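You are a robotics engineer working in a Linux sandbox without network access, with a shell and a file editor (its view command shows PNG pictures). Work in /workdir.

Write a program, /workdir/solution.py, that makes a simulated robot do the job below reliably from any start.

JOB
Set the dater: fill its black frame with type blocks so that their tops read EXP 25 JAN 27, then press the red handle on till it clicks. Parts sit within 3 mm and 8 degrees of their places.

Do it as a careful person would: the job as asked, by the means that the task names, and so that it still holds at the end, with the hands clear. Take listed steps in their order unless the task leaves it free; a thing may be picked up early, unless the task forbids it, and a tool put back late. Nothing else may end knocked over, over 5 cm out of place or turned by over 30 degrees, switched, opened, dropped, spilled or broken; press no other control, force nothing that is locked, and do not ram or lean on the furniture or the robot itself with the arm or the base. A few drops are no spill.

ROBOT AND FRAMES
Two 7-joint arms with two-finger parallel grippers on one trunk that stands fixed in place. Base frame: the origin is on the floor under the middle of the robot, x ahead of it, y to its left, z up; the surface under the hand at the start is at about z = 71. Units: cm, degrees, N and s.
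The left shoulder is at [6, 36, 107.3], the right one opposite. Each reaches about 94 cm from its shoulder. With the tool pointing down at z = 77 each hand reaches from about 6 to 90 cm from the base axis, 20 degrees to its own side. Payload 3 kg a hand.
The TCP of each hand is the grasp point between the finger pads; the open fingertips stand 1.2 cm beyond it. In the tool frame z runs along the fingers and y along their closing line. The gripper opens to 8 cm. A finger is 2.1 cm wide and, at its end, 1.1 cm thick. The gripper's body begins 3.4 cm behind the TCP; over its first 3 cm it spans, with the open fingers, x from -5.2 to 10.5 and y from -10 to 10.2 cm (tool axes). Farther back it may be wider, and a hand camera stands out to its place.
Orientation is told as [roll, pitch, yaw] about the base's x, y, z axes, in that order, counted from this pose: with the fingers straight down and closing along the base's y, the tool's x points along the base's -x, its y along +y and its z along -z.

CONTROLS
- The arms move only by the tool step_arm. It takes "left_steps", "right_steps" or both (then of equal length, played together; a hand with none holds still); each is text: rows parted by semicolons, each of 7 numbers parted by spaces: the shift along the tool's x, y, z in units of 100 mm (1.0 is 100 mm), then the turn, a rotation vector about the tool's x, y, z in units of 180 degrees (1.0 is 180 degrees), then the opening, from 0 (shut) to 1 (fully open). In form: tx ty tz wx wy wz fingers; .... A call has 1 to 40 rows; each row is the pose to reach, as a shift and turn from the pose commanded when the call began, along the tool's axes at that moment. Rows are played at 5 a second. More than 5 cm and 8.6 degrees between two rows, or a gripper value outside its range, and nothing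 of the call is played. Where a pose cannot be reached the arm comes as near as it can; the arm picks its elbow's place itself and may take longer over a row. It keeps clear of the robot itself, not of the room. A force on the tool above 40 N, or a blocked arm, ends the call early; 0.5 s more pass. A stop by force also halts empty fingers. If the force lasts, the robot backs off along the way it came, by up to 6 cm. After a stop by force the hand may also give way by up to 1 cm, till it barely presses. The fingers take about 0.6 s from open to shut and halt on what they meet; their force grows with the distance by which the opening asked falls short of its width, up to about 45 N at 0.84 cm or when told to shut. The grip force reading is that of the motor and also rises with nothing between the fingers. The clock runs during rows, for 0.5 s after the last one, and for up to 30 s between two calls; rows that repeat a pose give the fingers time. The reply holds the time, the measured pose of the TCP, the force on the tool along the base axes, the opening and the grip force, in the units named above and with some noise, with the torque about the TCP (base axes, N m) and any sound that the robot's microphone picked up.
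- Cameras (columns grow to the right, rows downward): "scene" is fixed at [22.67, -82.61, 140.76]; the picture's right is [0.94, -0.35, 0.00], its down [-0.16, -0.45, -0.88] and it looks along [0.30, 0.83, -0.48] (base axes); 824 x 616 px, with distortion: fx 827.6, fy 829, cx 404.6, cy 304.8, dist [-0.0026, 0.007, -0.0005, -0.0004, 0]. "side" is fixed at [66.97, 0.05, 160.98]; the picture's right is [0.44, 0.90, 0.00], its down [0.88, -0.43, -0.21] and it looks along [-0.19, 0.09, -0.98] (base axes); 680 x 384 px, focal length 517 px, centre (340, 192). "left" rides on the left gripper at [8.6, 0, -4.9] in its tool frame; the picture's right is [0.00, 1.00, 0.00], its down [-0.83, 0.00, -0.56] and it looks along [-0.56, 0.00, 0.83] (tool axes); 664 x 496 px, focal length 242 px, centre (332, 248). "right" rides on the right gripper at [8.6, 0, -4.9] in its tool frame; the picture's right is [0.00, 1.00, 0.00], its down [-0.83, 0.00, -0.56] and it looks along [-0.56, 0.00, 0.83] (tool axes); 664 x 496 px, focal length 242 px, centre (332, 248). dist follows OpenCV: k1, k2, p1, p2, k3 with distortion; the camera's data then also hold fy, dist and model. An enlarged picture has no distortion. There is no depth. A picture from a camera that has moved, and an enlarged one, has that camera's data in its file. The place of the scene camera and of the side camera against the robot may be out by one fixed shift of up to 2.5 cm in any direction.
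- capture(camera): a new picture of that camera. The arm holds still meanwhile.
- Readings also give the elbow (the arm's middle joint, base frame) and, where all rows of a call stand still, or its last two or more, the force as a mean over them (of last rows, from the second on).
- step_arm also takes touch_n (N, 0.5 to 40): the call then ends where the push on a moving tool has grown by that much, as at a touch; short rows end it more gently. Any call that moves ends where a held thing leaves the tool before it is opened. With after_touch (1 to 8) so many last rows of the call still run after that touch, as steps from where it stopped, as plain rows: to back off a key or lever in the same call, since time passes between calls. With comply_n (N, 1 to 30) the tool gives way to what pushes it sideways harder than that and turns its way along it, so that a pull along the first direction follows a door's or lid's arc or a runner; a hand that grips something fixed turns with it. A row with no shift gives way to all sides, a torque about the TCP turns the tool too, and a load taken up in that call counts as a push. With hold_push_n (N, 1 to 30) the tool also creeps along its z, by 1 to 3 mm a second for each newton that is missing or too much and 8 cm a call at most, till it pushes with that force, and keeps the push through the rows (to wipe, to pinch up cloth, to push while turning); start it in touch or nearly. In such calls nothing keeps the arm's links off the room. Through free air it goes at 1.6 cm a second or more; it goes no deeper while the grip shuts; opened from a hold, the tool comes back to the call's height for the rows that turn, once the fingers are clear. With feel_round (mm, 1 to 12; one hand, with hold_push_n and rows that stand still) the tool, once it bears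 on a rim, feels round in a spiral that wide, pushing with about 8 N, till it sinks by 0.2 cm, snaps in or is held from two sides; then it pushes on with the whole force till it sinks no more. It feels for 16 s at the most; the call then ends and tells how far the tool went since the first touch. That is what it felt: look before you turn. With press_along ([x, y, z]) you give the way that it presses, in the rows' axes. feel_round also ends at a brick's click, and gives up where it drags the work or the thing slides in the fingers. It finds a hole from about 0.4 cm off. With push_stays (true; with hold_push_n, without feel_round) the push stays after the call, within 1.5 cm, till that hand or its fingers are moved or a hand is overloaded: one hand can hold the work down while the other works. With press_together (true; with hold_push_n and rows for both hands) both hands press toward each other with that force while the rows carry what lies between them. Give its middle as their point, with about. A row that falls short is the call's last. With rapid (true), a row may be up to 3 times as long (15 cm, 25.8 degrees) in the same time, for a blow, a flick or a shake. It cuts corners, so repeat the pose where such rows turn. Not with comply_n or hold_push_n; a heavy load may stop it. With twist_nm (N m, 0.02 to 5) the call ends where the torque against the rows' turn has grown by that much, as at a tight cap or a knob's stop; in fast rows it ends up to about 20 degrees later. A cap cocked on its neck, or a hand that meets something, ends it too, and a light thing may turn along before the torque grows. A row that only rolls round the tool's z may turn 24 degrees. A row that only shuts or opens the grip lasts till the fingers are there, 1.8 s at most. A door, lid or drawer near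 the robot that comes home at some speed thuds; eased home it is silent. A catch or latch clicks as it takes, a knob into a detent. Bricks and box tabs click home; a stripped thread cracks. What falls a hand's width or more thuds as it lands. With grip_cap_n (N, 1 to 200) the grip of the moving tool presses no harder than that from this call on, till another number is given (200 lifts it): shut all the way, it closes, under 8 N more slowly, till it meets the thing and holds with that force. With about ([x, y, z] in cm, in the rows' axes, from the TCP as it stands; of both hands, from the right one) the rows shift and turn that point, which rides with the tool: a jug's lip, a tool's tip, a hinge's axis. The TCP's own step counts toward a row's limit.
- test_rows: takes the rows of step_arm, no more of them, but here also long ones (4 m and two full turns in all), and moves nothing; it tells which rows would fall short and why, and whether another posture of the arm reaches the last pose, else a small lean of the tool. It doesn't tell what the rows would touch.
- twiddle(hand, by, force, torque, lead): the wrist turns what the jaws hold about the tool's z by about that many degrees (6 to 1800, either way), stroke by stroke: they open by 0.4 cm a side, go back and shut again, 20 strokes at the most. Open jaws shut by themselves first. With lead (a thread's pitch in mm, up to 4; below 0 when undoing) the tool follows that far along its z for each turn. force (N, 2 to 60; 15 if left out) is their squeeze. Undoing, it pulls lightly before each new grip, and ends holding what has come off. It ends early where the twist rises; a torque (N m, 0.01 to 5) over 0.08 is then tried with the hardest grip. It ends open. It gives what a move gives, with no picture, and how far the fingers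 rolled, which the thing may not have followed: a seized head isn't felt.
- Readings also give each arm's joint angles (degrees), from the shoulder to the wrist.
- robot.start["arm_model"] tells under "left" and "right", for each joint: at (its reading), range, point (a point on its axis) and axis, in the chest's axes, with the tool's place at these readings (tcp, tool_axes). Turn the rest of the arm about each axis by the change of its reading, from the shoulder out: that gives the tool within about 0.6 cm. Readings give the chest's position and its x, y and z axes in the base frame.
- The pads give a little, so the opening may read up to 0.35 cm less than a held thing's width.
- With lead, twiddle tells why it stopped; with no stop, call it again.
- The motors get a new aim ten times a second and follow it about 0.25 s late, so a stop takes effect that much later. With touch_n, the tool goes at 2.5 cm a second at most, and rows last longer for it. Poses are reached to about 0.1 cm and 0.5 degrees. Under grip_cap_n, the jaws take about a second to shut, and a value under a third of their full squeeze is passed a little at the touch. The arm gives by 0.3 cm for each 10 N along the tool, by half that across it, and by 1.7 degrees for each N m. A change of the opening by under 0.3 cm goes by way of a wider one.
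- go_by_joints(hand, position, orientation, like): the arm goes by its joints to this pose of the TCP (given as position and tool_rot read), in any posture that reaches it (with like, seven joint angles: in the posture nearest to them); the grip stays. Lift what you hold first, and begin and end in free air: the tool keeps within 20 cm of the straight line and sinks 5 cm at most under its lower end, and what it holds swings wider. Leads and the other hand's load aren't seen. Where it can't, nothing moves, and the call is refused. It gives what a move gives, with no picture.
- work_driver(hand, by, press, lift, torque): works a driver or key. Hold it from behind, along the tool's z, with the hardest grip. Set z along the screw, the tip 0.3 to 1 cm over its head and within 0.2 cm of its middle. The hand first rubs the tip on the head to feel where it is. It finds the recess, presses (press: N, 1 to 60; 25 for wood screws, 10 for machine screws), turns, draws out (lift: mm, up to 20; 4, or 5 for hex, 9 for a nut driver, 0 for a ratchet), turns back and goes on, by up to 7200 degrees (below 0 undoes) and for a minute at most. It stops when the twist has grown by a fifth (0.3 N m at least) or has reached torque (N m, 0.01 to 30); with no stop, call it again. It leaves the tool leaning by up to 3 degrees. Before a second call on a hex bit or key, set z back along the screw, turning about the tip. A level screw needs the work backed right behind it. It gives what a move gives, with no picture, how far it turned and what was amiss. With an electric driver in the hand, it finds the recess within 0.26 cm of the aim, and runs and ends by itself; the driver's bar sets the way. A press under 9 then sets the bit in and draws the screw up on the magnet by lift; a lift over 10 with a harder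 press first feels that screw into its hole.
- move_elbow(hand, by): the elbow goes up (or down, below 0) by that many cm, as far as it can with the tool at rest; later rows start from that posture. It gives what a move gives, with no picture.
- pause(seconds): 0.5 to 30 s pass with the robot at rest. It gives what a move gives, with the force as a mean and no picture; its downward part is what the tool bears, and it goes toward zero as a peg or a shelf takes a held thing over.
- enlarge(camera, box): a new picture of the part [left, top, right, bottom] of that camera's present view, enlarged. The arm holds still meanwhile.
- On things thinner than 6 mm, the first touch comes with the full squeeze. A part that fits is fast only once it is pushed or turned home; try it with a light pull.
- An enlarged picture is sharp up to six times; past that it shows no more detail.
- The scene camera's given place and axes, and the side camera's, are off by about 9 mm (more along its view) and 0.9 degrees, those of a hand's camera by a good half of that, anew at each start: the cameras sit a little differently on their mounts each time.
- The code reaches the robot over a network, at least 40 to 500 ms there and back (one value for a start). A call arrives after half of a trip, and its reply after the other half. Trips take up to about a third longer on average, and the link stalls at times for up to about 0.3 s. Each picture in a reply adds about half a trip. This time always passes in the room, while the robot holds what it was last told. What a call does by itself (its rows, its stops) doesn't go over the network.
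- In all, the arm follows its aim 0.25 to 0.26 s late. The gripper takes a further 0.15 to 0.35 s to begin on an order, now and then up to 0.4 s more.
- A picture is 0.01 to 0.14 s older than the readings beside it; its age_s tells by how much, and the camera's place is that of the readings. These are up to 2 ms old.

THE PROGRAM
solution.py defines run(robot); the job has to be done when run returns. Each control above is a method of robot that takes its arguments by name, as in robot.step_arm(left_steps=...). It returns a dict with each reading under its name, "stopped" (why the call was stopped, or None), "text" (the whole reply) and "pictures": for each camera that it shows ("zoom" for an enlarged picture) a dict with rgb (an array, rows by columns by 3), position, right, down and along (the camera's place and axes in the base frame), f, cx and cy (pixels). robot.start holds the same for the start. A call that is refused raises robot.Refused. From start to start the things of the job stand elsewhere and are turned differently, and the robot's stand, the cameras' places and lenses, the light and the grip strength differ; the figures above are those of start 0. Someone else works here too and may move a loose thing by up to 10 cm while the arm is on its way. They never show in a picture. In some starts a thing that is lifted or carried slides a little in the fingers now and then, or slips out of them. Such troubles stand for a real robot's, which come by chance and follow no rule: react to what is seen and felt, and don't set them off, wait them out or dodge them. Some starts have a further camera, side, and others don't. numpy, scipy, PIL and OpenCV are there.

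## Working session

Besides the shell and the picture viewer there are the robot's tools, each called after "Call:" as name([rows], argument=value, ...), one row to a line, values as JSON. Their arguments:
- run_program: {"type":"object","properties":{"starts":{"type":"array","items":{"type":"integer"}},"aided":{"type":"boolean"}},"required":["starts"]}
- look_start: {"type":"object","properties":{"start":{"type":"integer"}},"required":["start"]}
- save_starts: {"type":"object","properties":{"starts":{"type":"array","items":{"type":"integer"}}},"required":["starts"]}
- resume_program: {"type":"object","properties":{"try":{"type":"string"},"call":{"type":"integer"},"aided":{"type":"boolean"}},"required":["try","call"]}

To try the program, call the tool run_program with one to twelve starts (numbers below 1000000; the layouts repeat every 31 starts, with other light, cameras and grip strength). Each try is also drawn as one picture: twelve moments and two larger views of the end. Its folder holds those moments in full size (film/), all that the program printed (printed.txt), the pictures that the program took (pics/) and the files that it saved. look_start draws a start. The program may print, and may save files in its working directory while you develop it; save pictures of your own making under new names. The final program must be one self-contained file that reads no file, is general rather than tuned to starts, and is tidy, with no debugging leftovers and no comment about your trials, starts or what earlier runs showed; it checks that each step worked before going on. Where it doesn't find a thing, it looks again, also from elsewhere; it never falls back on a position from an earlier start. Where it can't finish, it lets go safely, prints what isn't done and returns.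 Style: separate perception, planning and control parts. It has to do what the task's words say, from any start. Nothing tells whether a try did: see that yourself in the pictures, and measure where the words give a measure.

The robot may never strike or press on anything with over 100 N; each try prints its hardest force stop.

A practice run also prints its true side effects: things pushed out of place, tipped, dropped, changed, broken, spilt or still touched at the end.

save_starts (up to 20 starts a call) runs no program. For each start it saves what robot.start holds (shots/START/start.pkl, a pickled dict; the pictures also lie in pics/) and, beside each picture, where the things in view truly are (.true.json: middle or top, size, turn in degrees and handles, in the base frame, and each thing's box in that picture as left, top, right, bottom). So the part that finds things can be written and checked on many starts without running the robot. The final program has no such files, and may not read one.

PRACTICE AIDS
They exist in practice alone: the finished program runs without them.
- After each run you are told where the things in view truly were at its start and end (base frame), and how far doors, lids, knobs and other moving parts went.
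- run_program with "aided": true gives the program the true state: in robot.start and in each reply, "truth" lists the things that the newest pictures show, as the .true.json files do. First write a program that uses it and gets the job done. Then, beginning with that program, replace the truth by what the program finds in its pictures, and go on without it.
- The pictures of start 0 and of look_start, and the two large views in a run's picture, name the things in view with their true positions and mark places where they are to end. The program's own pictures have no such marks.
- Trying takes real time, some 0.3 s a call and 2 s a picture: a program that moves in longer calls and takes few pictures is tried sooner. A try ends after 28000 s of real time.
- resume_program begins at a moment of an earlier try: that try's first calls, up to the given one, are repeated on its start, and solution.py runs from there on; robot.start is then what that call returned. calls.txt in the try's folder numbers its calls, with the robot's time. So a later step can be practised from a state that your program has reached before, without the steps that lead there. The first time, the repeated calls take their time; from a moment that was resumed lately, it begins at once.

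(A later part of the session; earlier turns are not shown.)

```bash
cd /workdir && cat runs/017_start3/log.txt | cut -c1-260 | head -150
```

```text
  38.7 calibrated left doubt 0.022 mount [ 0.    0.41 -0.62] [-0.02 -0.45  0.65] z [74.32 73.91 74.33 74.31 73.94 73.93 73.94 73.95 73.96]
  51.6 measure_frame#40 True [69.60 14.42 73.40 | -135.0 t0.0]
  51.6 table 70.93 frame [69.60 14.42 73.40 | -135.0 t0.0]
       1 [53.00 -1.47 74.32 | -135.1 t0.1] res 36
       2 [45.78 -4.30 73.91 | -61.0 t0.1] res 34
       JUN [58.86 -4.09 74.36 | -135.0 t4.3] res 25
       3 [50.98 -11.98 74.19 | -135.0 t2.4] res 27
       EXP [56.18 -12.01 73.95 | -29.5 t0.7] res 24
       7 [64.02 -3.74 73.93 | 113.3 t0.4] res 23
       JAN [63.52 -11.63 73.95 | -157.1 t0.2] res 21
       2 [66.95 -8.12 74.01 | -1.6 t1.0] res 21
       5 [77.03 -0.88 73.99 | 15.8 t0.3] res 16
       handle [74.28 7.40 72.52 | 65.1 t0.0] res 0
  51.6 == 2 1
  56.7   glance#43 2 seen [66.96 -8.12 74.00 | -1.6 t0.7] res 46 err[-0.03 -0.   -0.  ] yaw0.4 tilt 0
  56.7   plan final cost 0.1 fitter open 3.4 tool [66.96 -8.12 73.80 | -1.6 l0.7] grasp [ 0.   0.  -0.2] goal [71.51 16.33 74.52 | -135.0 t0.0]
  62.1   glance#46 2 seen [66.95 -8.14 73.93 | -1.5 t0.8] res 41 err[-0.03 -0.03 -0.07] yaw0.5 tilt 0
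  70.3   grip 2 gap 2.14 at [66.96 -8.20 73.78 | -1.2 l0.9]
  81.6   hold#59 moved [-0.13  0.05 -0.16] [-0.2 -0.4  0.5] [71.55 16.32 78.05 | -135.4 t0.4]  err[-0.05 -0.19 -0.05] yaw0.6 tilt 0
  86.2    #63 {'touch_n': 4.0} [71.59, 16.43, 74.7] [0.1, -0.5, 0.3] 2.14 ['stopped in row 13 (left hand): the force on the tool changed by as much as was asked; the commanded pose now l']
  86.2   touch at [-0.    0.04  0.37]
  86.2   hold#64 moved [-0.05 -0.02  0.02] [-0.  -0.1  0. ] [71.49 16.29 74.88 | -134.9 t0.1]  err[-0.12 -0.11 -0.12] yaw0.1 tilt 1
  86.2   in True [0.05 0.01 0.36]
  89.5   glance#67 2 seen [71.47 16.31 74.52 | -135.6 t0.6] res 41 err[-0.03 -0.1  -0.08] yaw0.4 tilt 0
  89.5 == 5 2
  93.0   glance#71 5 seen [77.05 -0.89 73.91 | 15.7 t0.7] res 46 err[-0.07 -0.09 -0.09] yaw-0.3 tilt 0
  93.0   plan final cost 9.3 fitter open 3.4 tool [76.76 -0.97 73.71 | 15.7 l4.4] grasp [-0.3  0.  -0.2] goal [70.24 15.06 74.52 | -135.0 t0.0]
 104.8   glance#76 5 seen [77.04 -0.87 73.93 | 16.0 t0.4] res 39 err[-0.05 -0.07 -0.07] yaw-0.0 tilt 0
 112.8   grip 5 gap 2.09 at [76.68 -0.95 73.83 | 16.0 l5.4]
 124.9   hold#89 moved [-0.19  0.01 -0.  ] [0.1 0.1 0. ] [70.03 14.90 78.02 | -135.2 t0.3]  err[-0.06 -0.1  -0.08] yaw-0.2 tilt 0
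 128.7    #93 {'touch_n': 4.0} [70.68, 15.46, 75.89] [-0.2, 0.3, 0.2] 2.09 ['stopped in row 9 (left hand): the force on the tool changed by as much as was asked; the commanded pose now li']
 129.8    #95 {'touch_n': 4.0} [70.69, 15.46, 75.89] [-0.3, -0.7, 0.4] 2.09 ['stopped in row 2 (left hand): the force on the tool changed by as much as was asked; the commanded pose now li']
 129.8   touch at [-0.05  0.05  1.49]
 146.9    #96 {'hold_push_n': 6, 'feel_round': 3} [70.39, 15.61, 75.89] [3.4, -4.2, 4.9] 2.1 ['the left tool went since the first touch: [-0.35, 0.15, 0.01]']
 146.9   hold#97 moved [-0.06 -0.    0.03] [-0.1 -0.4  0.2] [69.97 15.16 75.98 | -134.4 t0.5]  err[-0.12 -0.15 -0.12] yaw-0.4 tilt 1
 146.9   in NO!! [ 0.12 -0.26  1.45]
 153.0   hold#103 moved [ 0.02  0.   -0.02] [ 0.1  0.1 -0.1] [70.22 15.14 77.88 | -135.3 t0.1]  err[-0.08 -0.16 -0.12] yaw-0.3 tilt 0
 156.8    #107 {'touch_n': 4.0} [70.67, 15.52, 75.89] [-0.7, 0.3, 1.1] 2.09 ['stopped in row 9 (left hand): the force on the tool changed by as much as was asked; the commanded pose now li']
 157.9    #109 {'touch_n': 4.0} [70.68, 15.52, 75.89] [0.3, 0.7, 0.5] 2.09 ['stopped in row 3 (left hand): the force on the tool changed by as much as was asked; the commanded pose now li']
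 157.9   touch at [-0.05  0.01  1.47]
 175.1    #110 {'hold_push_n': 6, 'feel_round': 3} [70.55, 15.47, 75.83] [0.1, -2.3, 6.3] 2.09 ['the left tool went since the first touch: [-0.15, -0.02, -0.04]']
 175.1   hold#111 moved [ 0.01 -0.01 -0.03] [-0.1 -0.  -0.1] [70.13 15.06 75.95 | -136.0 t0.8]  err[-0.05 -0.13 -0.05] yaw-0.0 tilt 1
 175.1   in NO!! [ 0.07 -0.08  1.43]
 181.1 measure_frame#115 True [69.57 14.43 73.40 | -135.0 t0.0]
 188.2   hold#120 moved [-0.02  0.01  0.03] [-0.   0.1  0.1] [70.17 15.10 77.93 | -134.9 t0.1]  err[-0.13 -0.1  -0.07] yaw0.1 tilt 0
 191.9    #124 {'touch_n': 4.0} [70.62, 15.5, 75.89] [-0.5, 1.0, 1.3] 2.09 ['stopped in row 9 (left hand): the force on the tool changed by as much as was asked; the commanded pose now li']
 193.2    #126 {'touch_n': 4.0} [70.67, 15.46, 75.89] [0.3, -0.7, 0.0] 2.09 ['stopped in row 3 (left hand): the force on the tool changed by as much as was asked; the commanded pose now li']
 193.2   touch at [-0.01  0.07  1.47]
 210.4    #127 {'hold_push_n': 6, 'feel_round': 3} [70.41, 15.64, 75.84] [0.0, -0.9, 4.8] 2.09 ['the left tool went since the first touch: [-0.21, 0.16, -0.02]']
 210.4   hold#128 moved [ 0.03  0.03 -0.02] [-0.1  0.1 -0.3] [70.03 15.21 75.97 | -135.8 t0.5]  err[-0.06 -0.1  -0.03] yaw0.2 tilt 1
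 210.4   in NO!! [ 0.02 -0.22  1.45]
 216.4   hold#134 moved [-0.06 -0.03  0.05] [-0.  -0.3  0.2] [70.14 15.10 77.94 | -134.6 t0.3]  err[-0.17 -0.1  -0.16] yaw-0.6 tilt 0
 220.2    #138 {'touch_n': 4.0} [70.65, 15.59, 75.86] [1.2, 0.2, 0.4] 2.09 ['stopped in row 9 (left hand): the force on the tool changed by as much as was asked; the commanded pose now li']
 221.4    #140 {'touch_n': 4.0} [70.64, 15.51, 75.87] [-0.5, 0.5, 1.5] 2.09 ['stopped in row 2 (left hand): the force on the tool changed by as much as was asked; the commanded pose now li']
 221.4   touch at [0.01 0.01 1.42]
 238.5    #141 {'hold_push_n': 6, 'feel_round': 3} [70.32, 15.41, 75.83] [2.7, -0.8, 4.5] 2.09 ['the left tool went since the first touch: [-0.35, -0.1, -0.01]']
 238.5   hold#142 moved [ 0.03  0.01 -0.02] [-0.1 -0.3 -0. ] [69.91 14.96 75.91 | -135.2 t0.7]  err[-0.07 -0.13 -0.09] yaw-0.2 tilt 1
 238.5   in NO!! [ 0.28 -0.14  1.39]
 238.5 !! Setback it does not go in in fit
 243.6   hold#146 moved [ 0.03 -0.01 -0.04] [0.1 0.6 0. ] [77.53 25.98 80.46 | -139.8 t0.6]  err[-0.06 -0.1  -0.04] yaw0.2 tilt 1
 251.5    #152 {'touch_n': 4.0} [77.96, 26.4, 73.8] [-0.3, -0.5, 0.4] 2.09 ['stopped in row 4 (left hand): the force on the tool changed by as much as was asked; the commanded pose now li']
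 257.5   glance#158 5 seen [77.56 26.05 73.95 | -140.3 t0.7] res 47 err[-0.05 -0.06 -0.05] yaw-0.3 tilt 0
 257.5   plan final cost 0.8 fitter open 3.4 tool [77.56 26.05 73.75 | -140.3 l0.7] grasp [ 0.   0.  -0.2] goal [70.21 15.06 74.52 | -135.0 t0.0]
 259.4   glance#161 5 seen [77.57 26.05 73.94 | -140.3 t0.3] res 41 err[-0.04 -0.05 -0.06] yaw-0.3 tilt 0
 267.6   grip 5 gap 2.10 at [77.53 26.14 73.69 | -140.2 l0.4]
 275.2   hold#172 moved [-0.06  0.01 -0.  ] [-0.1  0.2  0.1] [70.19 14.99 77.92 | -135.0 t0.4]  err[-0.11 -0.11 -0.08] yaw-0.0 tilt 1
 279.3    #176 {'touch_n': 4.0} [70.31, 15.17, 75.25] [-0.3, 0.2, 0.0] 2.1 ['stopped in row 10 (left hand): the force on the tool changed by as much as was asked; the commanded pose now l']
 280.8    #178 {'touch_n': 4.0} [70.31, 15.16, 74.71] [0.4, -0.6, 0.2] 2.1 ['stopped in row 4 (left hand): the force on the tool changed by as much as was asked; the commanded pose now li']
 280.8   touch at [-0.05  0.01  0.43]
 280.8   hold#179 moved [-0.01  0.01  0.02] [-0.1  0.3  0. ] [70.25 15.08 74.94 | -135.0 t0.4]  err[-0.14 -0.13 -0.16] yaw-0.0 tilt 0
 280.8   in True [-0.04  0.02  0.42]
 284.3   glance#182 5 seen [70.18 15.12 74.53 | -135.0 t0.6] res 40 err[-0.13 -0.1  -0.07] yaw-0.0 tilt 0
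 284.3 == 2 4
 288.6   glance#186 2 seen [45.80 -4.32 74.00 | -61.0 t0.7] res 46 err[ 0.01 -0.11 -0.  ] yaw0.0 tilt 0
 288.6   plan final cost 1.5 fitter open 3.4 tool [45.80 -4.32 74.15 | -61.0 l0.7] grasp [0.   0.   0.15] goal [66.67 11.53 74.52 | -135.0 t0.0]
 292.9   glance#189 2 seen [45.76 -4.32 73.94 | -60.7 t0.7] res 42 err[-0.03 -0.13 -0.06] yaw0.3 tilt 0
 301.3   grip 2 gap 2.11 at [45.75 -4.33 74.00 | -60.8 l0.8]
 310.5   hold#200 moved [-0.1   0.01  0.01] [-0.1  0.2  0.1] [66.65 11.45 77.94 | -135.3 t0.2]  err[-0.14 -0.15 -0.16] yaw-0.3 tilt 0
 315.3    #204 {'touch_n': 4.0} [66.75, 11.58, 74.7] [0.0, 0.2, 0.0] 2.1 ['stopped in row 14 (left hand): the force on the tool changed by as much as was asked; the commanded pose now l']
 315.3   touch at [-0.    0.03  0.1 ]
 315.3   hold#205 moved [-0.02  0.05  0.  ] [ 0.1 -0.6 -0.2] [66.72 11.46 74.62 | -134.5 t0.8]  err[-0.1  -0.15 -0.08] yaw0.5 tilt 0
 315.3   in True [0.01 0.08 0.1 ]
 318.6   glance#208 2 seen [66.74 11.52 74.53 | -134.4 t0.6] res 41 err[-0.07 -0.09 -0.07] yaw0.6 tilt 0
 318.6 == 7 5
 323.1   glance#212 7 seen [64.01 -3.77 73.90 | 113.4 t0.7] res 46 err[-0.07 -0.08 -0.1 ] yaw0.4 tilt 0
 323.1   plan final cost 3.3 fitter open 3.4 tool [64.13 -4.04 74.06 | -66.6 l0.7] grasp [-0.3   0.    0.15] goal [65.40 10.25 74.52 | -135.0 t0.0]
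 329.9   glance#215 7 seen [64.02 -3.78 73.89 | 113.2 t0.6] res 42 err[-0.08 -0.1  -0.11] yaw0.2 tilt 0
 338.0   grip 7 gap 2.10 at [64.09 -4.15 74.01 | -66.7 l0.6]
 347.4   hold#226 moved [ 0.17 -0.01 -0.05] [-0.1 -0.2  0.2] [65.33 10.23 77.93 | -135.1 t0.3]  err[-0.07 -0.07 -0.07] yaw-0.1 tilt 1
 351.4    #230 {'touch_n': 4.0} [65.89, 10.68, 75.8] [-0.4, 0.2, 0.2] 2.1 ['stopped in row 9 (left hand): the force on the tool changed by as much as was asked; the commanded pose now li']
 352.5    #232 {'touch_n': 4.0} [65.89, 10.63, 75.8] [0.1, 0.6, 0.7] 2.1 ['stopped in row 2 (left hand): the force on the tool changed by as much as was asked; the commanded pose now li']
 352.5   touch at [-0.07  0.1   1.23]
 369.6    #233 {'hold_push_n': 6, 'feel_round': 3} [65.53, 10.62, 75.8] [3.5, -4.5, 5.0] 2.1 ['the left tool went since the first touch: [-0.37, 0.05, 0.01]']
 369.6   hold#234 moved [-0.04  0.02  0.06] [ 0.1 -0.3  0. ] [65.18 10.26 75.69 | -133.4 t0.6]  err[-0.   -0.04 -0.11] yaw-0.4 tilt 0
 369.6   in NO!! [ 0.15 -0.16  1.17]
 371.6 !! short #235 [65.53 10.62 80.65 | 46.8 l0.5] [65.33 10.91 80.27 | 46.3 l0.2] 4 [28.3, 38.7, -5.7, 104.9, 6.3, 36.8, 65.1] []
 375.9   hold#240 moved [ 0.04 -0.01 -0.05] [0.1 0.4 0. ] [65.49 10.19 77.90 | -135.1 t0.4]  err[-0.01 -0.12 -0.1 ] yaw-0.1 tilt 1
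 379.7    #244 {'touch_n': 4.0} [65.81, 10.63, 75.8] [-0.4, -1.4, 0.8] 2.09 ['stopped in row 9 (left hand): the force on the tool changed by as much as was asked; the commanded pose now li']
 380.9    #246 {'touch_n': 4.0} [65.76, 10.65, 75.8] [-0.4, 0.1, 0.5] 2.09 ['stopped in row 3 (left hand): the force on the tool changed by as much as was asked; the commanded pose now li']
 380.9   touch at [ 0.01 -0.02  1.22]
 398.1    #247 {'hold_push_n': 6, 'feel_round': 3} [65.89, 10.24, 75.78] [0.1, 1.6, 5.2] 2.09 ['the left tool went since the first touch: [0.12, -0.42, -0.01]']
 398.1   hold#248 moved [ 0.04  0.01 -0.  ] [ 0.1  0.4 -0. ] [65.47 9.84 75.72 | -135.7 t0.5]  err[-0.14 -0.07 -0.08] yaw0.3 tilt 1
 398.1   in NO!! [0.25 0.34 1.2 ]
 404.3 measure_frame#252 True [69.65 14.42 73.37 | -134.9 t0.0]
 411.5   hold#257 moved [-0.03  0.   -0.02] [-0.  -0.5 -0. ] [65.44 10.21 77.91 | -134.8 t0.6]  err[-0.05 -0.09  0.01] yaw0.2 tilt 0
 415.4    #261 {'touch_n': 4.0} [65.98, 10.63, 75.8] [0.9, 0.3, 0.5] 2.09 ['stopped in row 10 (left hand): the force on the tool changed by as much as was asked; the commanded pose now l']
 416.6    #263 {'touch_n': 4.0} [65.97, 10.63, 75.8] [-0.6, -1.4, 0.5] 2.09 ['stopped in row 2 (left hand): the force on the tool changed by as much as was asked; the commanded pose now li']
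 416.6   touch at [-0.07  0.06  1.27]
 433.8    #264 {'hold_push_n': 6, 'feel_round': 3} [65.95, 10.8, 75.77] [-1.8, -2.1, 5.8] 2.09 ['the left tool went since the first touch: [-0.04, 0.2, -0.02]']
 433.8   hold#265 moved [ 0.01 -0.02  0.02] [ 0.1 -0.5 -0. ] [65.57 10.39 75.70 | -133.9 t1.1]  err[-0.01 -0.08  0.  ] yaw0.1 tilt 1
 433.8   in NO!! [-0.17 -0.04  1.21]
 440.1   hold#271 moved [0.01 0.01 0.02] [ 0.1  0.4 -0. ] [65.48 10.21 77.79 | -135.3 t0.3]  err[-0.02 -0.09 -0.11] yaw-0.3 tilt 1
 443.9    #275 {'touch_n': 4.0} [65.92, 10.7, 75.8] [-1.2, -0.3, 0.1] 2.09 ['stopped in row 9 (left hand): the force on the tool changed by as much as was asked; the commanded pose now li']
 445.1    #277 {'touch_n': 4.0} [65.88, 10.72, 75.8] [0.5, 0.2, 0.0] 2.09 ['stopped in row 2 (left hand): the force on the tool changed by as much as was asked; the commanded pose now li']
 445.1   touch at [-0.05 -0.06  1.23]
 462.2    #278 {'hold_push_n': 6, 'feel_round': 3} [65.78, 10.73, 75.76] [-1.3, -2.6, 7.2] 2.09 ['the left tool went since the first touch: [-0.11, -0.01, -0.04]']
 462.2   hold#279 moved [ 0.01 -0.03 -0.03] [ 0.   0.4 -0.1] [65.37 10.32 75.70 | -137.7 t0.4]  err[-0.02 -0.07 -0.  ] yaw0.3 tilt 1
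 462.2   in NO!! [ 0.02 -0.13  1.2 ]
 462.2 !! Setback it does not go in in fit
 468.3   hold#283 moved [ 0.03  0.02 -0.03] [ 0.  -0.3 -0.1] [77.36 26.22 80.43 | -139.2 t0.3]  err[-0.14 -0.08  0.03] yaw-0.2 tilt 0
 476.1    #289 {'touch_n': 4.0} [77.87, 26.42, 74.03] [-0.9, -0.3, -0.1] 2.09 ['stopped in row 3 (left hand): the force on the tool changed by as much as was asked; the commanded pose now li']
 481.6   glance#295 7 seen [77.44 26.07 73.91 | -139.7 t0.7] res 46 err[-0.04 -0.03 -0.09] yaw0.3 tilt 0
 481.6   plan final cost 0.8 fitter open 3.4 tool [77.45 26.07 73.71 | -139.7 l0.7] grasp [ 0.   0.  -0.2] goal [65.48 10.24 74.49 | -134.9 t0.0]
 489.0   glance#300 7 seen [77.43 26.05 73.91 | -139.7 t0.1] res 42 err[-0.07 -0.04 -0.09] yaw0.3 tilt 0
 497.0   grip 7 gap 2.12 at [77.37 26.03 73.67 | -139.8 l0.1]
 505.4   hold#311 moved [-0.05  0.   -0.  ] [-0.   0.1 -0.1] [65.47 10.21 77.98 | -134.9 t0.1]  err[-0.12 -0.09 -0.12] yaw0.1 tilt 0
 509.4    #315 {'touch_n': 4.0} [65.49, 10.22, 75.36] [-0.3, 0.3, 0.0] 2.12 ['stopped in row 10 (left hand): the force on the tool changed by as much as was asked; the commanded pose now l']
 510.5    #317 {'touch_n': 4.0} [65.49, 10.22, 75.36] [-1.0, 0.5, 0.7] 2.12 ['stopped in row 2 (left hand): the force on the tool changed by as much as was asked; the commanded pose now li']
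 510.5   touch at [0.01 0.02 1.1 ]
 514.0    #318 {'hold_push_n': 6, 'feel_round': 3} [65.38, 10.35, 74.68] [0.3, -0.3, 0.0] 2.12 ['the left tool went since the first touch: [-0.17, 0.15, -0.67]', 'stopped in row 5 (left hand): it sank and bears again, or is held from two sides; the commanded p
 514.0   hold#319 moved [ 0.    0.   -0.02] [-0.1 -0.1 -0.1] [65.39 10.35 74.93 | -134.7 t0.1]  err[-0.11 -0.16 -0.07] yaw0.3 tilt 0
 514.0   in True [-0.01 -0.14  0.44]
 517.1   glance#322 7 seen [65.42 10.36 74.49 | -134.8 t0.3] res 40 err[-0.08 -0.04 -0.11] yaw0.2 tilt 0
 517.1 == EXP 0
 521.3   glance#326 EXP seen [56.14 -12.02 73.91 | -29.6 t0.3] res 46 err[-0.06 -0.12 -0.09] yaw-0.6 tilt 0
 521.3   plan final cost 1.1 fitter open 3.4 tool [56.15 -12.02 74.06 | -29.6 l0.3] grasp [0.   0.   0.15] goal [73.32 18.10 74.49 | -134.9 t0.0]
 529.2   glance#329 EXP seen [56.14 -12.00 73.95 | -29.4 t0.2] res 42 err[-0.06 -0.1  -0.05] yaw-0.4 tilt 0
 537.2   grip EXP gap 2.10 at [56.01 -11.96 74.10 | -29.3 l0.3]
 548.5   hold#342 moved [-0.12  0.02 -0.05] [ 1.1  0.4 -0.2] [73.25 18.09 77.95 | -135.0 t1.4]  err[-0.06 -0.07 -0.05] yaw-0.0 tilt 2
 553.2    #346 {'touch_n': 4.0} [73.51, 18.28, 74.74] [-0.1, 0.3, -0.5] 2.1 ['stopped in row 13 (left hand): the force on the tool changed by as much as was asked; the commanded pose now l']
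 553.2   touch at [-0.02  0.03  0.15]
 553.2   hold#347 moved [-0.01  0.    0.04] [ 0.2 -0.1  0.1] [73.34 18.08 74.60 | -135.1 t0.2]  err[-0.06 -0.12 -0.1 ] yaw-0.1 tilt 0
 553.2   in True [-0.    0.03  0.11]
 556.5   glance#350 EXP seen [73.28 18.14 74.55 | -135.3 t0.3] res 40 err[-0.01 -0.06 -0.05] yaw-0.3 tilt 0
 556.5 == JAN 3
 561.2   glance#354 JAN seen [63.48 -11.65 73.93 | -157.0 t0.2] res 47 err[-0.12 -0.05 -0.07] yaw0.0 tilt 0
 561.2   plan final cost 0.0 fitter open 3.4 tool [63.48 -11.65 73.73 | -157.0 l0.2] grasp [ 0.   0.  -0.2] goal [68.52 13.28 74.49 | -134.9 t0.0]
 566.0   glance#357 JAN seen [63.48 -11.63 73.92 | -157.0 t0.2] res 42 err[-0.13 -0.04 -0.08] yaw0.0 tilt 0
 573.7   grip JAN gap 2.15 at [63.45 -11.45 73.71 | -156.6 l0.4]
 582.8   hold#368 moved [ 0.    0.02 -0.04] [-0.3 -0.5  0.1] [68.58 13.21 77.94 | -134.9 t0.4]  err[-0.02 -0.1  -0.06] yaw0.1 tilt 0
```

```bash
cd /workdir && cat src/f_plan.py
```

```text
# ======================================================================================
# Planning
# ======================================================================================

HAND_LENGTH, WRIST_OFFSET, ARM_SPAN, WRIST_PLAY = 20.7, 8.8, 71.9, 150.0
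CAMERA_PLACE = np.array([8.6, 0.0, -4.9])
FINGER_TIP, PAD_MIDDLE, PAD_HALF = 1.2, 0.3, 0.9
LOW_CLUTTER = 1.9  # over the table, wherever it isn't bare
NEVER = 1000.0


def lattice(*axes):
    return np.array(list(product(*axes)), float)


FINGER_POINTS = np.vstack([
    lattice(np.linspace(-1.05, 1.05, 5), np.linspace(0, thickness, 4), [z])
    for z, thickness in ((FINGER_TIP, 1.3), (0.3, 1.4), (-0.6, 1.5), (-1.5, 2.1), (-2.3, 2.6))])
BODY_POINTS = np.vstack([
    lattice(np.linspace(-2.1, 2.1, 4), np.linspace(-10.3, 10.3, 18), [-3.4]),
    lattice([-2.7, 2.7], np.linspace(-10.3, 10.3, 12), [-8.0]),
    lattice([-5.4, -4.2, -3.1], [-1.4, 0, 1.4], [-4.6, -8.4]),
    lattice([9.8], [-1.4, 0, 1.4], [-5.1]),
    lattice([7.7, 11.2], [-1.4, 0, 1.4], [-6.5])])


def gripper_points(opening):
    finger = FINGER_POINTS + [0, opening / 2, 0]
    return np.vstack([finger, finger * [1, -1, 1], BODY_POINTS])


@dataclass(eq=False)
class Reach:
    """Which tool poses an arm can take. The methods take a pose or a stack of them."""

    shoulder: np.ndarray
    middle_roll: float  # the wrist's roll in the middle of its range

    def stretch_and_roll(self, tools):
        axis, back = tools[..., :3, 2], -tools[..., :3, 0]
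        line = tools[..., :3, 3] - HAND_LENGTH * axis - self.shoulder
        along = np.sum(line * axis, axis=-1)
        across = line - along[..., None] * axis
        stretch = np.hypot(along, np.linalg.norm(across, axis=-1) - WRIST_OFFSET)
        roll = np.arctan2(np.sum(np.cross(back, across) * axis, -1), np.sum(back * across, -1))
        return stretch, wrap(np.degrees(roll) - self.middle_roll)

    def cost(self, tools):
        stretch, roll = self.stretch_and_roll(tools)
        spare, play = ARM_SPAN - stretch, WRIST_PLAY - np.abs(roll)
        return (0.6 * np.clip(2.0 - spare, 0, 2) + 0.04 * np.clip(25 - play, 0, 25)
                + NEVER * ((spare < 0.25) | (play < 0)))

    def unwound(self, tool):
        """Yaw and lean of the tool, the yaw counted the way the wrist can turn."""
        yaw, lean = yaw_and_lean(tool[:3, :3] @ TOOL_DOWN)
        near = (heading(tool[:3, 3] - self.shoulder) + self.middle_roll
                + self.stretch_and_roll(tool)[1])
        return near + wrap(yaw - near), lean

    def line(self, start, goal, step):
        """Poses from start to goal, at most a step and 8 degrees apart."""
        (yaw, lean), (end_yaw, end_lean) = self.unwound(start), self.unwound(goal)
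        angle = abs(end_yaw - yaw) + np.linalg.norm(end_lean - lean)
        count = int(np.ceil(max(distance(start, goal) / step, angle / min(8, 4 * step), 1)))
        return [tool_pose(start[:3, 3] + t * (goal[:3, 3] - start[:3, 3]),
                          yaw + t * (end_yaw - yaw), lean + t * (end_lean - lean))
                for t in np.arange(1, count + 1) / count]

    def route(self, start, goal, points, floor, step):
        """Poses that go up, over and towards the goal, with the points above the floor."""
        top = raised(start, points, floor)
        rise = self.line(start, top, min(step, 2.0)) if distance(start, top) > 0.1 else []
        over = self.line(top, raised(goal, points, floor), step)
        return rise + [raised(pose, points, floor) for pose in over]


def raised(tool, points, floor):
    """The pose, lifted as far as it takes to have these points of the tool over the floor."""
    return shifted(tool, UP * max(0.0, floor - place_points(tool, points)[:, 2].min()))


def approach(tool, points, floor):
    """The pose over the floor from which the fingers come down on both sides of a part."""
    way = UP - tool[2, 1] * tool[:3, 1]
    return shifted(tool, way / way[2] * distance(raised(tool, points, floor), tool))


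def camera_at(place, rot):
    """The pose of the tool, turned that way, that has its camera at a place."""
    return make_pose(rot, place - rot @ CAMERA_PLACE)


def lean_of(tools):
    return 180 - tilt_of(tools)


class Obstacles:
    """Height maps of everything on the table but one part."""

    CELL = 0.1
    MARGINS = ((0.1, NEVER), (0.3, 2.5), (0.6, 0.7))  # each with the cost of not keeping it

    def __init__(self, scene, without=None):
        self.table = scene.table
        self.corner = np.array(WORK_MIDDLE) - WORK_REACH
        size = int(2 * WORK_REACH / self.CELL) + 1
        rest = slab(REST_SIZE) - UP * FRAME_SIZE[2]
        solids = [place_points(scene.frame, corners) for corners in (slab(FRAME_SIZE), rest)]
        solids += [place_points(part.pose, corners) for part in scene.parts
                   if part is not without for corners in part.solids()]
        heights = np.full((size, size), scene.table, np.float32)
        for corners in sorted(solids, key=lambda each: each[:, 2].max()):
            cv2.fillConvexPoly(heights, self.footprint(corners), float(corners[:, 2].max()))
        self.maps = [cv2.dilate(heights, self.disc(margin)) + margin for margin, _ in self.MARGINS]

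        clutter = cv2.resize(np.uint8(~scene.bare), (size, size), interpolation=cv2.INTER_NEAREST)
        if without is not None:
            cv2.fillConvexPoly(clutter, self.footprint(place_points(without.pose,
                                                                    without.corners())), 0)
        self.clutter = cv2.morphologyEx(clutter, cv2.MORPH_OPEN, self.disc(0.6)) > 0
        self.room = self.CELL * ndimage.distance_transform_edt(
            ~self.clutter & (heights < scene.table + 0.1))

    def disc(self, radius):
        return cv2.getStructuringElement(cv2.MORPH_ELLIPSE, (2 * round(radius / self.CELL) + 1,) * 2)

    def footprint(self, corners):
        return cv2.convexHull(np.int32(np.round((corners[:, :2] - self.corner) / self.CELL)))

    def cells(self, points):
        index = np.int32((points[..., :2] - self.corner) / self.CELL + 0.5)
        index = np.clip(index, 0, len(self.clutter) - 1)
        return index[..., 1], index[..., 0]

    def cost(self, tools, openings):
        """How close the open gripper comes to things, for each pose of a stack."""
        costs = np.zeros(len(tools))
        for opening in np.unique(openings):
            chosen = openings == opening
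            points = (gripper_points(opening) @ tools[chosen, :3, :3].transpose(0, 2, 1)
                      + tools[chosen, None, :3, 3])
            cells, z = self.cells(points), points[..., 2]
            depth = np.max((self.table + LOW_CLUTTER - z) * self.clutter[cells], axis=1)
            costs[chosen] = 2.0 * (depth > 0.02) + 12.0 * np.clip(depth - 0.7, 0, None)
            for heights, (_, cost) in zip(self.maps, self.MARGINS):
                costs[chosen] += cost * np.any(z < heights[cells], axis=1)
        return costs


@dataclass
class Grasps:
    """Tool poses in a part's axes, each with the width gripped, an opening and costs."""

    tools: np.ndarray
    widths: np.ndarray
    openings: np.ndarray
    costs: np.ndarray
    fitting_costs: np.ndarray  # added when the part is to go straight into its seat


def block_grasps(width):
    """Grips on two opposite sides of the body, with the tool swung about its closing line."""
    pad = lattice(np.linspace(-0.8, 0.8, 9), [0], PAD_MIDDLE + np.linspace(-0.8, 0.8, 9))
    for quarter, swing in product(range(4), range(-180, 180, 5)):
        side, gripped = (BLOCK_DEPTH, width) if quarter % 2 else (width, BLOCK_DEPTH)
        rot = turn((0, swing, 0)) @ TOOL_DOWN
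        upright = abs(swing) < 25
        for x, z in product(np.arange(-4, 5) * 0.3, (0.4, 0.15, -0.2, -0.5, -0.8, -1.1, -1.5)):
            spots = pad @ rot.T + (x, 0, z)
            touch = spots[(np.abs(spots[:, 0]) < side / 2) & (np.abs(spots[:, 2] + 1.1) < 1.1)]
            area = len(touch) / len(pad) * (2 * PAD_HALF) ** 2
            if area < 1.1 or (upright and (abs(x) > 0.65 or z < -0.3)):
                continue
            cost = 1.2 * max(0, 2.0 - area) + 0.8 * abs(touch[:, 0].mean()) + 0.3 * abs(x) * upright
            cost += 0.8 * (z > 0) + 2.0 * (z > 0.3)
            fitting = 6.0 * (quarter % 2) + 6.0 * (swing != 0) + 0.1 * abs(swing)
            fitting += 3.0 * (swing < -5) + NEVER * (abs(swing) > 20 or z < -0.3)
            askew = swing % 10 == 0 and abs(swing) <= 50 and x * swing <= 0 and -0.6 < z < 0.3
            for twist in (0, 15, -15, 30, -30, 42, -42) if askew else (0,):
                tool = level_pose((0, 0, 0), 90 * quarter + twist) @ make_pose(rot, (x, 0, z))
                span = np.abs(direction(twist)[:2]) @ (gripped, side)
                for slack, extra in ((1.2, 0.0), (0.6, 1.0)):
                    yield (tool, gripped, round(span + slack, 1), cost + extra + 0.15 * abs(twist),
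                           fitting + NEVER * (twist != 0))


def handle_grasps():
    """Grips on the round knob; best with the fingers closing along the handle."""
    for yaw, swing in product(range(0, 360, 15), range(-45, 50, 5)):
        rot = turn(UP * yaw) @ turn((0, swing, 0)) @ TOOL_DOWN
        tool = make_pose(rot, UP * (KNOB_HEIGHT - 1.1) - rot[:, 2] * PAD_MIDDLE)
        askew = abs(yaw % 180 - 90)
        fitting = 0.04 * askew + 0.15 * abs(swing) + NEVER * (askew > 45 or abs(swing) > 35)
        for slack, extra in ((1.8, 0.0), (0.8, 1.0)):
            yield tool, 2 * KNOB_RADIUS, 2 * KNOB_RADIUS + slack, extra, fitting


@lru_cache(None)
def grasps_of(name):
    rows = handle_grasps() if name == HANDLE else block_grasps(block_width(name))
    return Grasps(*map(np.array, zip(*rows)))


def nearest_way_up(pose):
    """The rotation that lays a part on the face that is lowest in this pose."""
    ways = [np.eye(3)] + [turn(90 * direction(yaw)) for yaw in range(0, 360, 90)]
    return max(ways, key=lambda rot: rot[2] @ pose[2, :3])


def set_square(tool, part, held, table):
    """The tool pose, changed as little as will set the held part flat on the table."""
    pose = tool @ held
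    up = pose[:3, :3] @ nearest_way_up(pose)[2]
    rot = turn(unit(np.cross(up, UP)) * np.degrees(np.arccos(min(up[2], 1.0))))
    pose = make_pose(rot @ pose[:3, :3], pose[:3, 3])
    pose[2, 3] += table - place_points(pose, part.corners())[:, 2].min()
    return pose @ np.linalg.inv(held)


@dataclass
class Transfer:
    """One pick and place: into the seat, or onto the table as a step towards it."""

    cost: float
    reach: Reach
    grasp: np.ndarray
    width: float
    opening: float
    goal: np.ndarray
    final: bool


class Planner:
    """Finds ways to get one part into its seat, the best first."""

    STOPOVER = 7.0

    def __init__(self, scene, part, seat, fitter, helper):
        self.scene, self.part, self.seat = scene, part, seat
        self.fitter, self.helper = fitter, helper
        self.obstacles = Obstacles(scene, without=part)
        self.grasps = grasps_of(part.name)
        ends = (0, 180) if part.name == HANDLE else (0,)
        self.seats = [seat @ level_pose((0, 0, 0), yaw) for yaw in ends]
        self.seat_costs = [self.cost_in_seat(each) for each in self.seats]

    def cost_at(self, reach, tools, openings, costs):
        """Adds to the costs what it takes to hold these tool poses."""
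        lean = lean_of(tools)
        costs = costs + reach.cost(tools) + 0.04 * lean + NEVER * (lean > 58)
        fine = costs < NEVER
        costs[fine] += self.obstacles.cost(tools[fine], openings[fine])
        return costs

    def cost_in_seat(self, seat):
        tools = seat @ self.grasps.tools
        costs = self.grasps.fitting_costs + self.fitter.cost(tools)
        tips = (tools[:, 2, :3] @ FINGER_POINTS.T).min(axis=1) + tools[:, 2, 3]
        tools[:, 2, 3] += np.clip(self.scene.frame[2, 3] + 0.7 - tips, 0, None)
        return self.cost_at(self.fitter, tools, self.grasps.widths + 0.8, costs)

    def transfer(self, cost, reach, index, goal, final):
        grasps = self.grasps
        return Transfer(cost, reach, grasps.tools[index], grasps.widths[index],
                        grasps.openings[index], goal, final)

    def direct(self, pose):
        """Transfers from this pose straight into the seat."""
        found = []
        for seat, seat_costs in zip(self.seats, self.seat_costs):
            fit = np.flatnonzero(seat_costs < NEVER)
            costs = self.cost_at(self.fitter, pose @ self.grasps.tools[fit],
                                 self.grasps.openings[fit], (self.grasps.costs + seat_costs)[fit])
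            found += [self.transfer(cost, self.fitter, index, seat, True)
                      for index, cost in zip(fit, costs) if cost < NEVER]
        return sorted(found, key=lambda each: each.cost)

    def resting_poses(self, rot, source):
        """Free places on the table for the part, lying that way up, and their costs."""
        turns = np.array([level_pose((0, 0, 0), yaw) @ make_pose(rot) for yaw in range(0, 360, 20)])
        spots = plane_grid(WORK_MIDDLE, WORK_REACH - 5, 1.5, self.scene.table).reshape(-1, 3)
        away = np.linalg.norm(spots[:, :2] - self.fitter.shoulder[:2], axis=1)
        room = self.obstacles.room[self.obstacles.cells(spots)]
        costs = (0.04 * np.linalg.norm(spots - source, axis=1) + 0.8 * np.clip(4.5 - room, 0, None)
                 + 0.04 * np.linalg.norm(spots - self.seat[:3, 3], axis=1)
                 + 0.15 * np.clip(away - 72, 0, None) + NEVER * (room < 2.2))
        best = [i for i in np.argsort(costs)[:90] if costs[i] < NEVER]
        poses = np.tile(turns, (len(best), 1, 1))
        poses[:, :3, 3] = np.repeat(spots[best], len(turns), axis=0)
        poses[:, 2, 3] -= (self.part.corners() @ rot[2]).min()
        outline = np.vstack([t * self.part.corners() for t in (0.3, 0.6, 1.0)])
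        points = outline @ poses[:, :3, :3].transpose(0, 2, 1) + poses[:, None, :3, 3]
        gap = self.obstacles.room[self.obstacles.cells(points)].min(axis=1, initial=np.inf)
        costs = np.repeat(costs[best], len(turns)) + 1.5 * np.clip(1.5 - gap, 0, None)
        return poses[gap > 0.6], costs[gap > 0.6]

    def place_aside(self, reach, grasp, opening):
        """The tool pose in which to put the held part down on a free place, or None."""
        pose = self.part.pose
        rests, costs = self.resting_poses(nearest_way_up(pose), pose[:3, 3])
        costs += 0.3 * (3 - np.sum(rests[:, :3, :3] * pose[:3, :3], axis=(1, 2)))
        costs = self.cost_at(reach, rests @ grasp, np.full(len(rests), opening), costs)
        return rests[costs.argmin()] @ grasp if np.any(costs < NEVER) else None

    def pick_costs(self, reach, pose, rot):
        """The cost of each grasp at this pose, if the part is to be put down that way up."""
        tools = make_pose(rot, -UP * (self.part.corners() @ rot[2]).min()) @ self.grasps.tools
        lowest = (tools[:, 2, :3] @ gripper_points(4.0).T).min(axis=1) + tools[:, 2, 3]
        costs = self.grasps.costs + NEVER * ((lean_of(tools) > 58) | (lowest < 0.12))
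        return self.cost_at(reach, pose @ self.grasps.tools, self.grasps.openings,
                            costs + 2.5 * (reach is self.helper) + 1.0 * (lowest < 0.3))

    def by_stopover(self, rot, onward):
        """Transfers onto the table, that way up, to places from which there is a way on."""
        pose = self.part.pose
        rests, rest_costs = self.resting_poses(rot, pose[:3, 3])
        rest_costs += 0.15 * (3 - np.sum(rests[:, :3, :3] * pose[:3, :3], axis=(1, 2)))
        options = []
        for reach in (self.fitter, self.helper):
            costs = self.pick_costs(reach, pose, rot)
            kinds = {}
            for i in np.argsort(costs)[:np.count_nonzero(costs < NEVER)]:
                kinds.setdefault(tuple(np.round(self.grasps.tools[i, :3, :3], 2).ravel()), i)
            for i in list(kinds.values())[:8]:
                totals = self.cost_at(reach, rests @ self.grasps.tools[i],
                                      np.full(len(rests), self.grasps.openings[i]),
                                      rest_costs + costs[i] + self.STOPOVER)
                options += [self.transfer(totals[j], reach, i, rests[j], False)
                            for j in np.argsort(totals)[:150] if totals[j] < NEVER]
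        found, onward_costs = [], {}
        for option in sorted(options, key=lambda each: each.cost):
            key = option.goal.tobytes()
            if key not in onward_costs and len(onward_costs) < 80:
                onward_costs[key] = onward(option.goal)
            option.cost += onward_costs.get(key, NEVER)
            found += [option] if option.cost < NEVER else []
        return found

    def cost_of_fitting(self, pose):
        return min([each.cost for each in self.direct(pose)], default=NEVER)

    def cost_of_standing_up(self, pose):
        return self.STOPOVER + self.pick_costs(self.fitter, pose, np.eye(3)).min()

    def transfers(self):
        """Straight into the seat, else by way of a free place, else laid to be stood up."""
        found = self.direct(self.part.pose)
        if not found or found[0].cost > self.STOPOVER:
            found += self.by_stopover(np.eye(3), self.cost_of_fitting)
        if tilt_of(self.part.pose) > 45 and all(each.cost > 3 * self.STOPOVER for each in found):
            found += self.by_stopover(nearest_way_up(self.part.pose), self.cost_of_standing_up)
        return sorted(found, key=lambda each: each.cost)


def viewpoints(reach, target, floor, near, slant, span, avoid=(), facing=None):
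    """Tool poses from which the camera sees a point, the best first.

    The tool should be turned much as in the pose near. The camera should look from about
    that far off the vertical (slant) and that far away (span), not along a direction to
    avoid, and onto a face that looks the given way.
    """
    trials = lattice(range(0, 360, 15), (-20, 0, 15, 30, 42), (-18, 0, 18), (0, 12, 22, 32, 42),
                     (span, 1.3 * span, 1.7 * span, 2.3 * span))
    yaw, pitch, roll, off_axis, away = trials.T
    rots = Rotation.from_euler("ZYX", np.c_[yaw, -pitch, roll], degrees=True).as_matrix() @ TOOL_DOWN
    sight = np.c_[-np.sin(np.radians(off_axis)), 0 * away, np.cos(np.radians(off_axis))]
    rays = np.einsum("nij,nj->ni", rots, sight)
    tools = np.tile(np.eye(4), (len(rots), 1, 1))
    tools[:, :3, :3] = rots
    tools[:, :3, 3] = target - rays * away[:, None] - rots @ CAMERA_PLACE
    lowest = (rots[:, 2] @ gripper_points(5.0).T).min(axis=1) + tools[:, 2, 3]
    turned = np.abs(reach.stretch_and_roll(tools)[1] - reach.stretch_and_roll(near)[1])
    costs = (reach.cost(tools) + NEVER * (lowest < floor) + 5 * (away / span - 1) + 0.01 * turned
             + 0.12 * np.abs(np.degrees(np.arccos(np.minimum(-rays[:, 2], 1))) - slant)
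             + 0.06 * lean_of(tools))
    if facing is not None:
        oblique = np.degrees(np.arccos(np.clip(-rays @ facing, -1, 1)))
        costs += 0.3 * np.clip(np.abs(oblique - 38) - 15, 0, None)
    for ray in avoid:
        costs += 12 * np.exp(-np.sum((rays - ray) ** 2, axis=1) / 0.55 ** 2)
    return [tools[i] for i in np.argsort(costs)[:40:4] if costs[i] < NEVER]
```

```bash
cd /workdir && cat src/a_geo.py; grep -n "40\|force" runs/017_start5/log.txt | grep -i "40 N\|above\|block" | head; cat runs/017_start5/printed.txt | tail -20; cat dev/brief.py
```

```text
"""Set the dater: fill its frame with EXP 25 JAN 27, then press the handle on.

Units are cm, degrees and N. A pose is a 4 x 4 matrix in the base frame.
"""
from contextlib import suppress
from dataclasses import dataclass
from functools import lru_cache
from itertools import product

import cv2
import numpy as np
from scipy import ndimage
from scipy.optimize import least_squares
from scipy.spatial.transform import Rotation

# ======================================================================================
# Geometry
# ======================================================================================

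UP = np.array([0.0, 0.0, 1.0])
TOOL_DOWN = np.diag([-1.0, 1.0, -1.0])


def turn(vector):
    """The rotation matrix of a rotation vector."""
    return Rotation.from_rotvec(vector, degrees=True).as_matrix()


def turn_vector(rot):
    return Rotation.from_matrix(rot).as_rotvec(degrees=True)


def make_pose(rot=np.eye(3), position=(0, 0, 0)):
    pose = np.eye(4)
    pose[:3, :3], pose[:3, 3] = rot, position
    return pose


def level_pose(position, yaw):
    return make_pose(turn(UP * yaw), position)


def small_pose(six):
    """The pose of a shift and a rotation vector."""
    return make_pose(turn(six[3:]), six[:3])


def shifted(pose, shift):
    return make_pose(pose[:3, :3], pose[:3, 3] + shift)


def place_points(pose, points):
    return np.asarray(points, float) @ pose[:3, :3].T + pose[:3, 3]


def unit(vector):
    return vector / np.maximum(np.linalg.norm(vector, axis=-1, keepdims=True), 1e-9)


def wrap(angle):
    return (angle + 180.0) % 360.0 - 180.0


def heading(vector):
    return np.degrees(np.arctan2(vector[..., 1], vector[..., 0]))


def direction(yaw):
    return turn(UP * yaw)[:, 0]


def tilt_of(pose):
    return np.degrees(np.arccos(np.clip(pose[..., 2, 2], -1, 1)))


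def distance(a, b):
    return np.linalg.norm(a[:3, 3] - b[:3, 3])


def angle_between(a, b):
    return np.linalg.norm(turn_vector(a[:3, :3].T @ b[:3, :3]))


def is_near(a, b, shift, angle):
    return distance(a, b) < shift and angle_between(a, b) < angle


def halfway(a, b):
    step = np.linalg.inv(a) @ b
    return a @ make_pose(turn(turn_vector(step[:3, :3]) / 2), step[:3, 3] / 2)


def same_way_round(pose, like):
    """The pose, turned end for end if that makes it more like the other one."""
    return pose if pose[:3, 0] @ like[:3, 0] >= 0 else pose @ level_pose((0, 0, 0), 180)


def yaw_and_lean(rot):
    """Splits a rotation into a turn about the vertical and a lean after it."""
    lean = unit(np.cross(UP, rot[:, 2])) * tilt_of(rot)
    return heading((turn(-lean) @ rot)[:, 0]), lean


def tool_pose(position, yaw, lean=(0, 0, 0)):
    return make_pose(turn(lean) @ turn(UP * yaw) @ TOOL_DOWN, position)


def box_corners(low, high):
    return np.array(list(product(*zip(low, high))), float)

47: 190.3    #119 {'hold_push_n': 6, 'feel_round': 3} [63.28, 22.39, 74.69] [0.7, -0.7, -0.6] 2.14 ['the left tool went since the first touch: [-0.11, 0.09, 0.0]', 'stops so far: 1, the hardest at 40 N', 'stopped in row 5 (left hand): the force on the tool passed its limit at 40 N (the readings are from after the ']
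50: 192.3    #121 {} [63.28, 22.4, 74.7] [0.1, 0.5, 1.0] 3.11 ['stops so far: 1, the hardest at 40 N']
51: 194.1    #122 {} [63.3, 22.45, 78.82] [0.0, -0.5, -0.1] 3.11 ['stops so far: 1, the hardest at 40 N']
54: 196.6    #124 {} [63.26, 22.46, 79.72] [-0.7, 0.4, -0.1] 3.11 ['stops so far: 1, the hardest at 40 N']
55: 198.5    #126 {} [70.22, 15.28, 81.72] [-0.1, -0.8, -0.3] 3.11 ['stops so far: 1, the hardest at 40 N']
58: 203.6    #129 {} [70.84, 15.68, 78.85] [-0.2, 0.4, 0.5] 3.42 ['stops so far: 1, the hardest at 40 N']
60: 205.9    #132 {} [70.84, 15.68, 78.86] [-0.1, 0.1, 0.6] 3.42 ['stops so far: 1, the hardest at 40 N']
61: 210.8    #134 {'touch_n': 4.0} [70.76, 15.68, 73.8] [0.3, -0.8, 0.7] 3.42 ['stops so far: 1, the hardest at 40 N']
62: 212.5    #135 {} [70.75, 15.68, 73.8] [0.4, -0.1, 0.2] 2.12 ['stops so far: 1, the hardest at 40 N']
64: 214.6    #136 {} [70.77, 15.77, 80.52] [1.2, 0.3, -0.1] 2.12 ['stops so far: 1, the hardest at 40 N']
The dater reads EXP 25 JAN 27 and its handle is on.
import sys,glob,re
import numpy as np
for d in sorted(sum((glob.glob(f'/workdir/runs/{a}*') for a in sys.argv[1:]),[]),key=lambda d:(d.split('/')[-1][:3],int(d.split('start')[-1]))):
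    L=open(d+'/log.txt').read().split('\n'); print('#####',d.split('/')[-1],L[-2][:60],'| feel',sum('feel_round' in l for l in L),'| missed',sum('glance' in l and 'MISSED' in l for l in L),'|',[l[7:22] for l in L if 'table' in l[:14]],[l.split()[4] for l in L if 'calibrated' in l])
    cur=''
    for i,l in enumerate(L):
        if '==' in l: cur=l.split('==')[1]
        big=False
        m=re.search(r'moved \[(.*?)\] \[(.*?)\]',l)
        if m: big=np.abs(np.array(m[1].split(),float)).max()>.3 or np.abs(np.array(m[2].split(),float)).max()>3
        m=re.search(r'err\[(.*?)\]',l)
        if m and 'MISSED' not in l: big|=np.abs(np.array(m[1].split(),float)).max()>.25
        if '!!' in l or 'TEST' in l or 'STOPOVER' in l or ('hold' in l[:14] and 'MISSED' in l) or big or 'found#' in l or 'row False' in l or ('heard' in l and 'snap' not in l and 'True' not in l.split('heard')[1]) or 'Traceback' in l or 'Error' in l: print(cur.ljust(8),l[:190])
```

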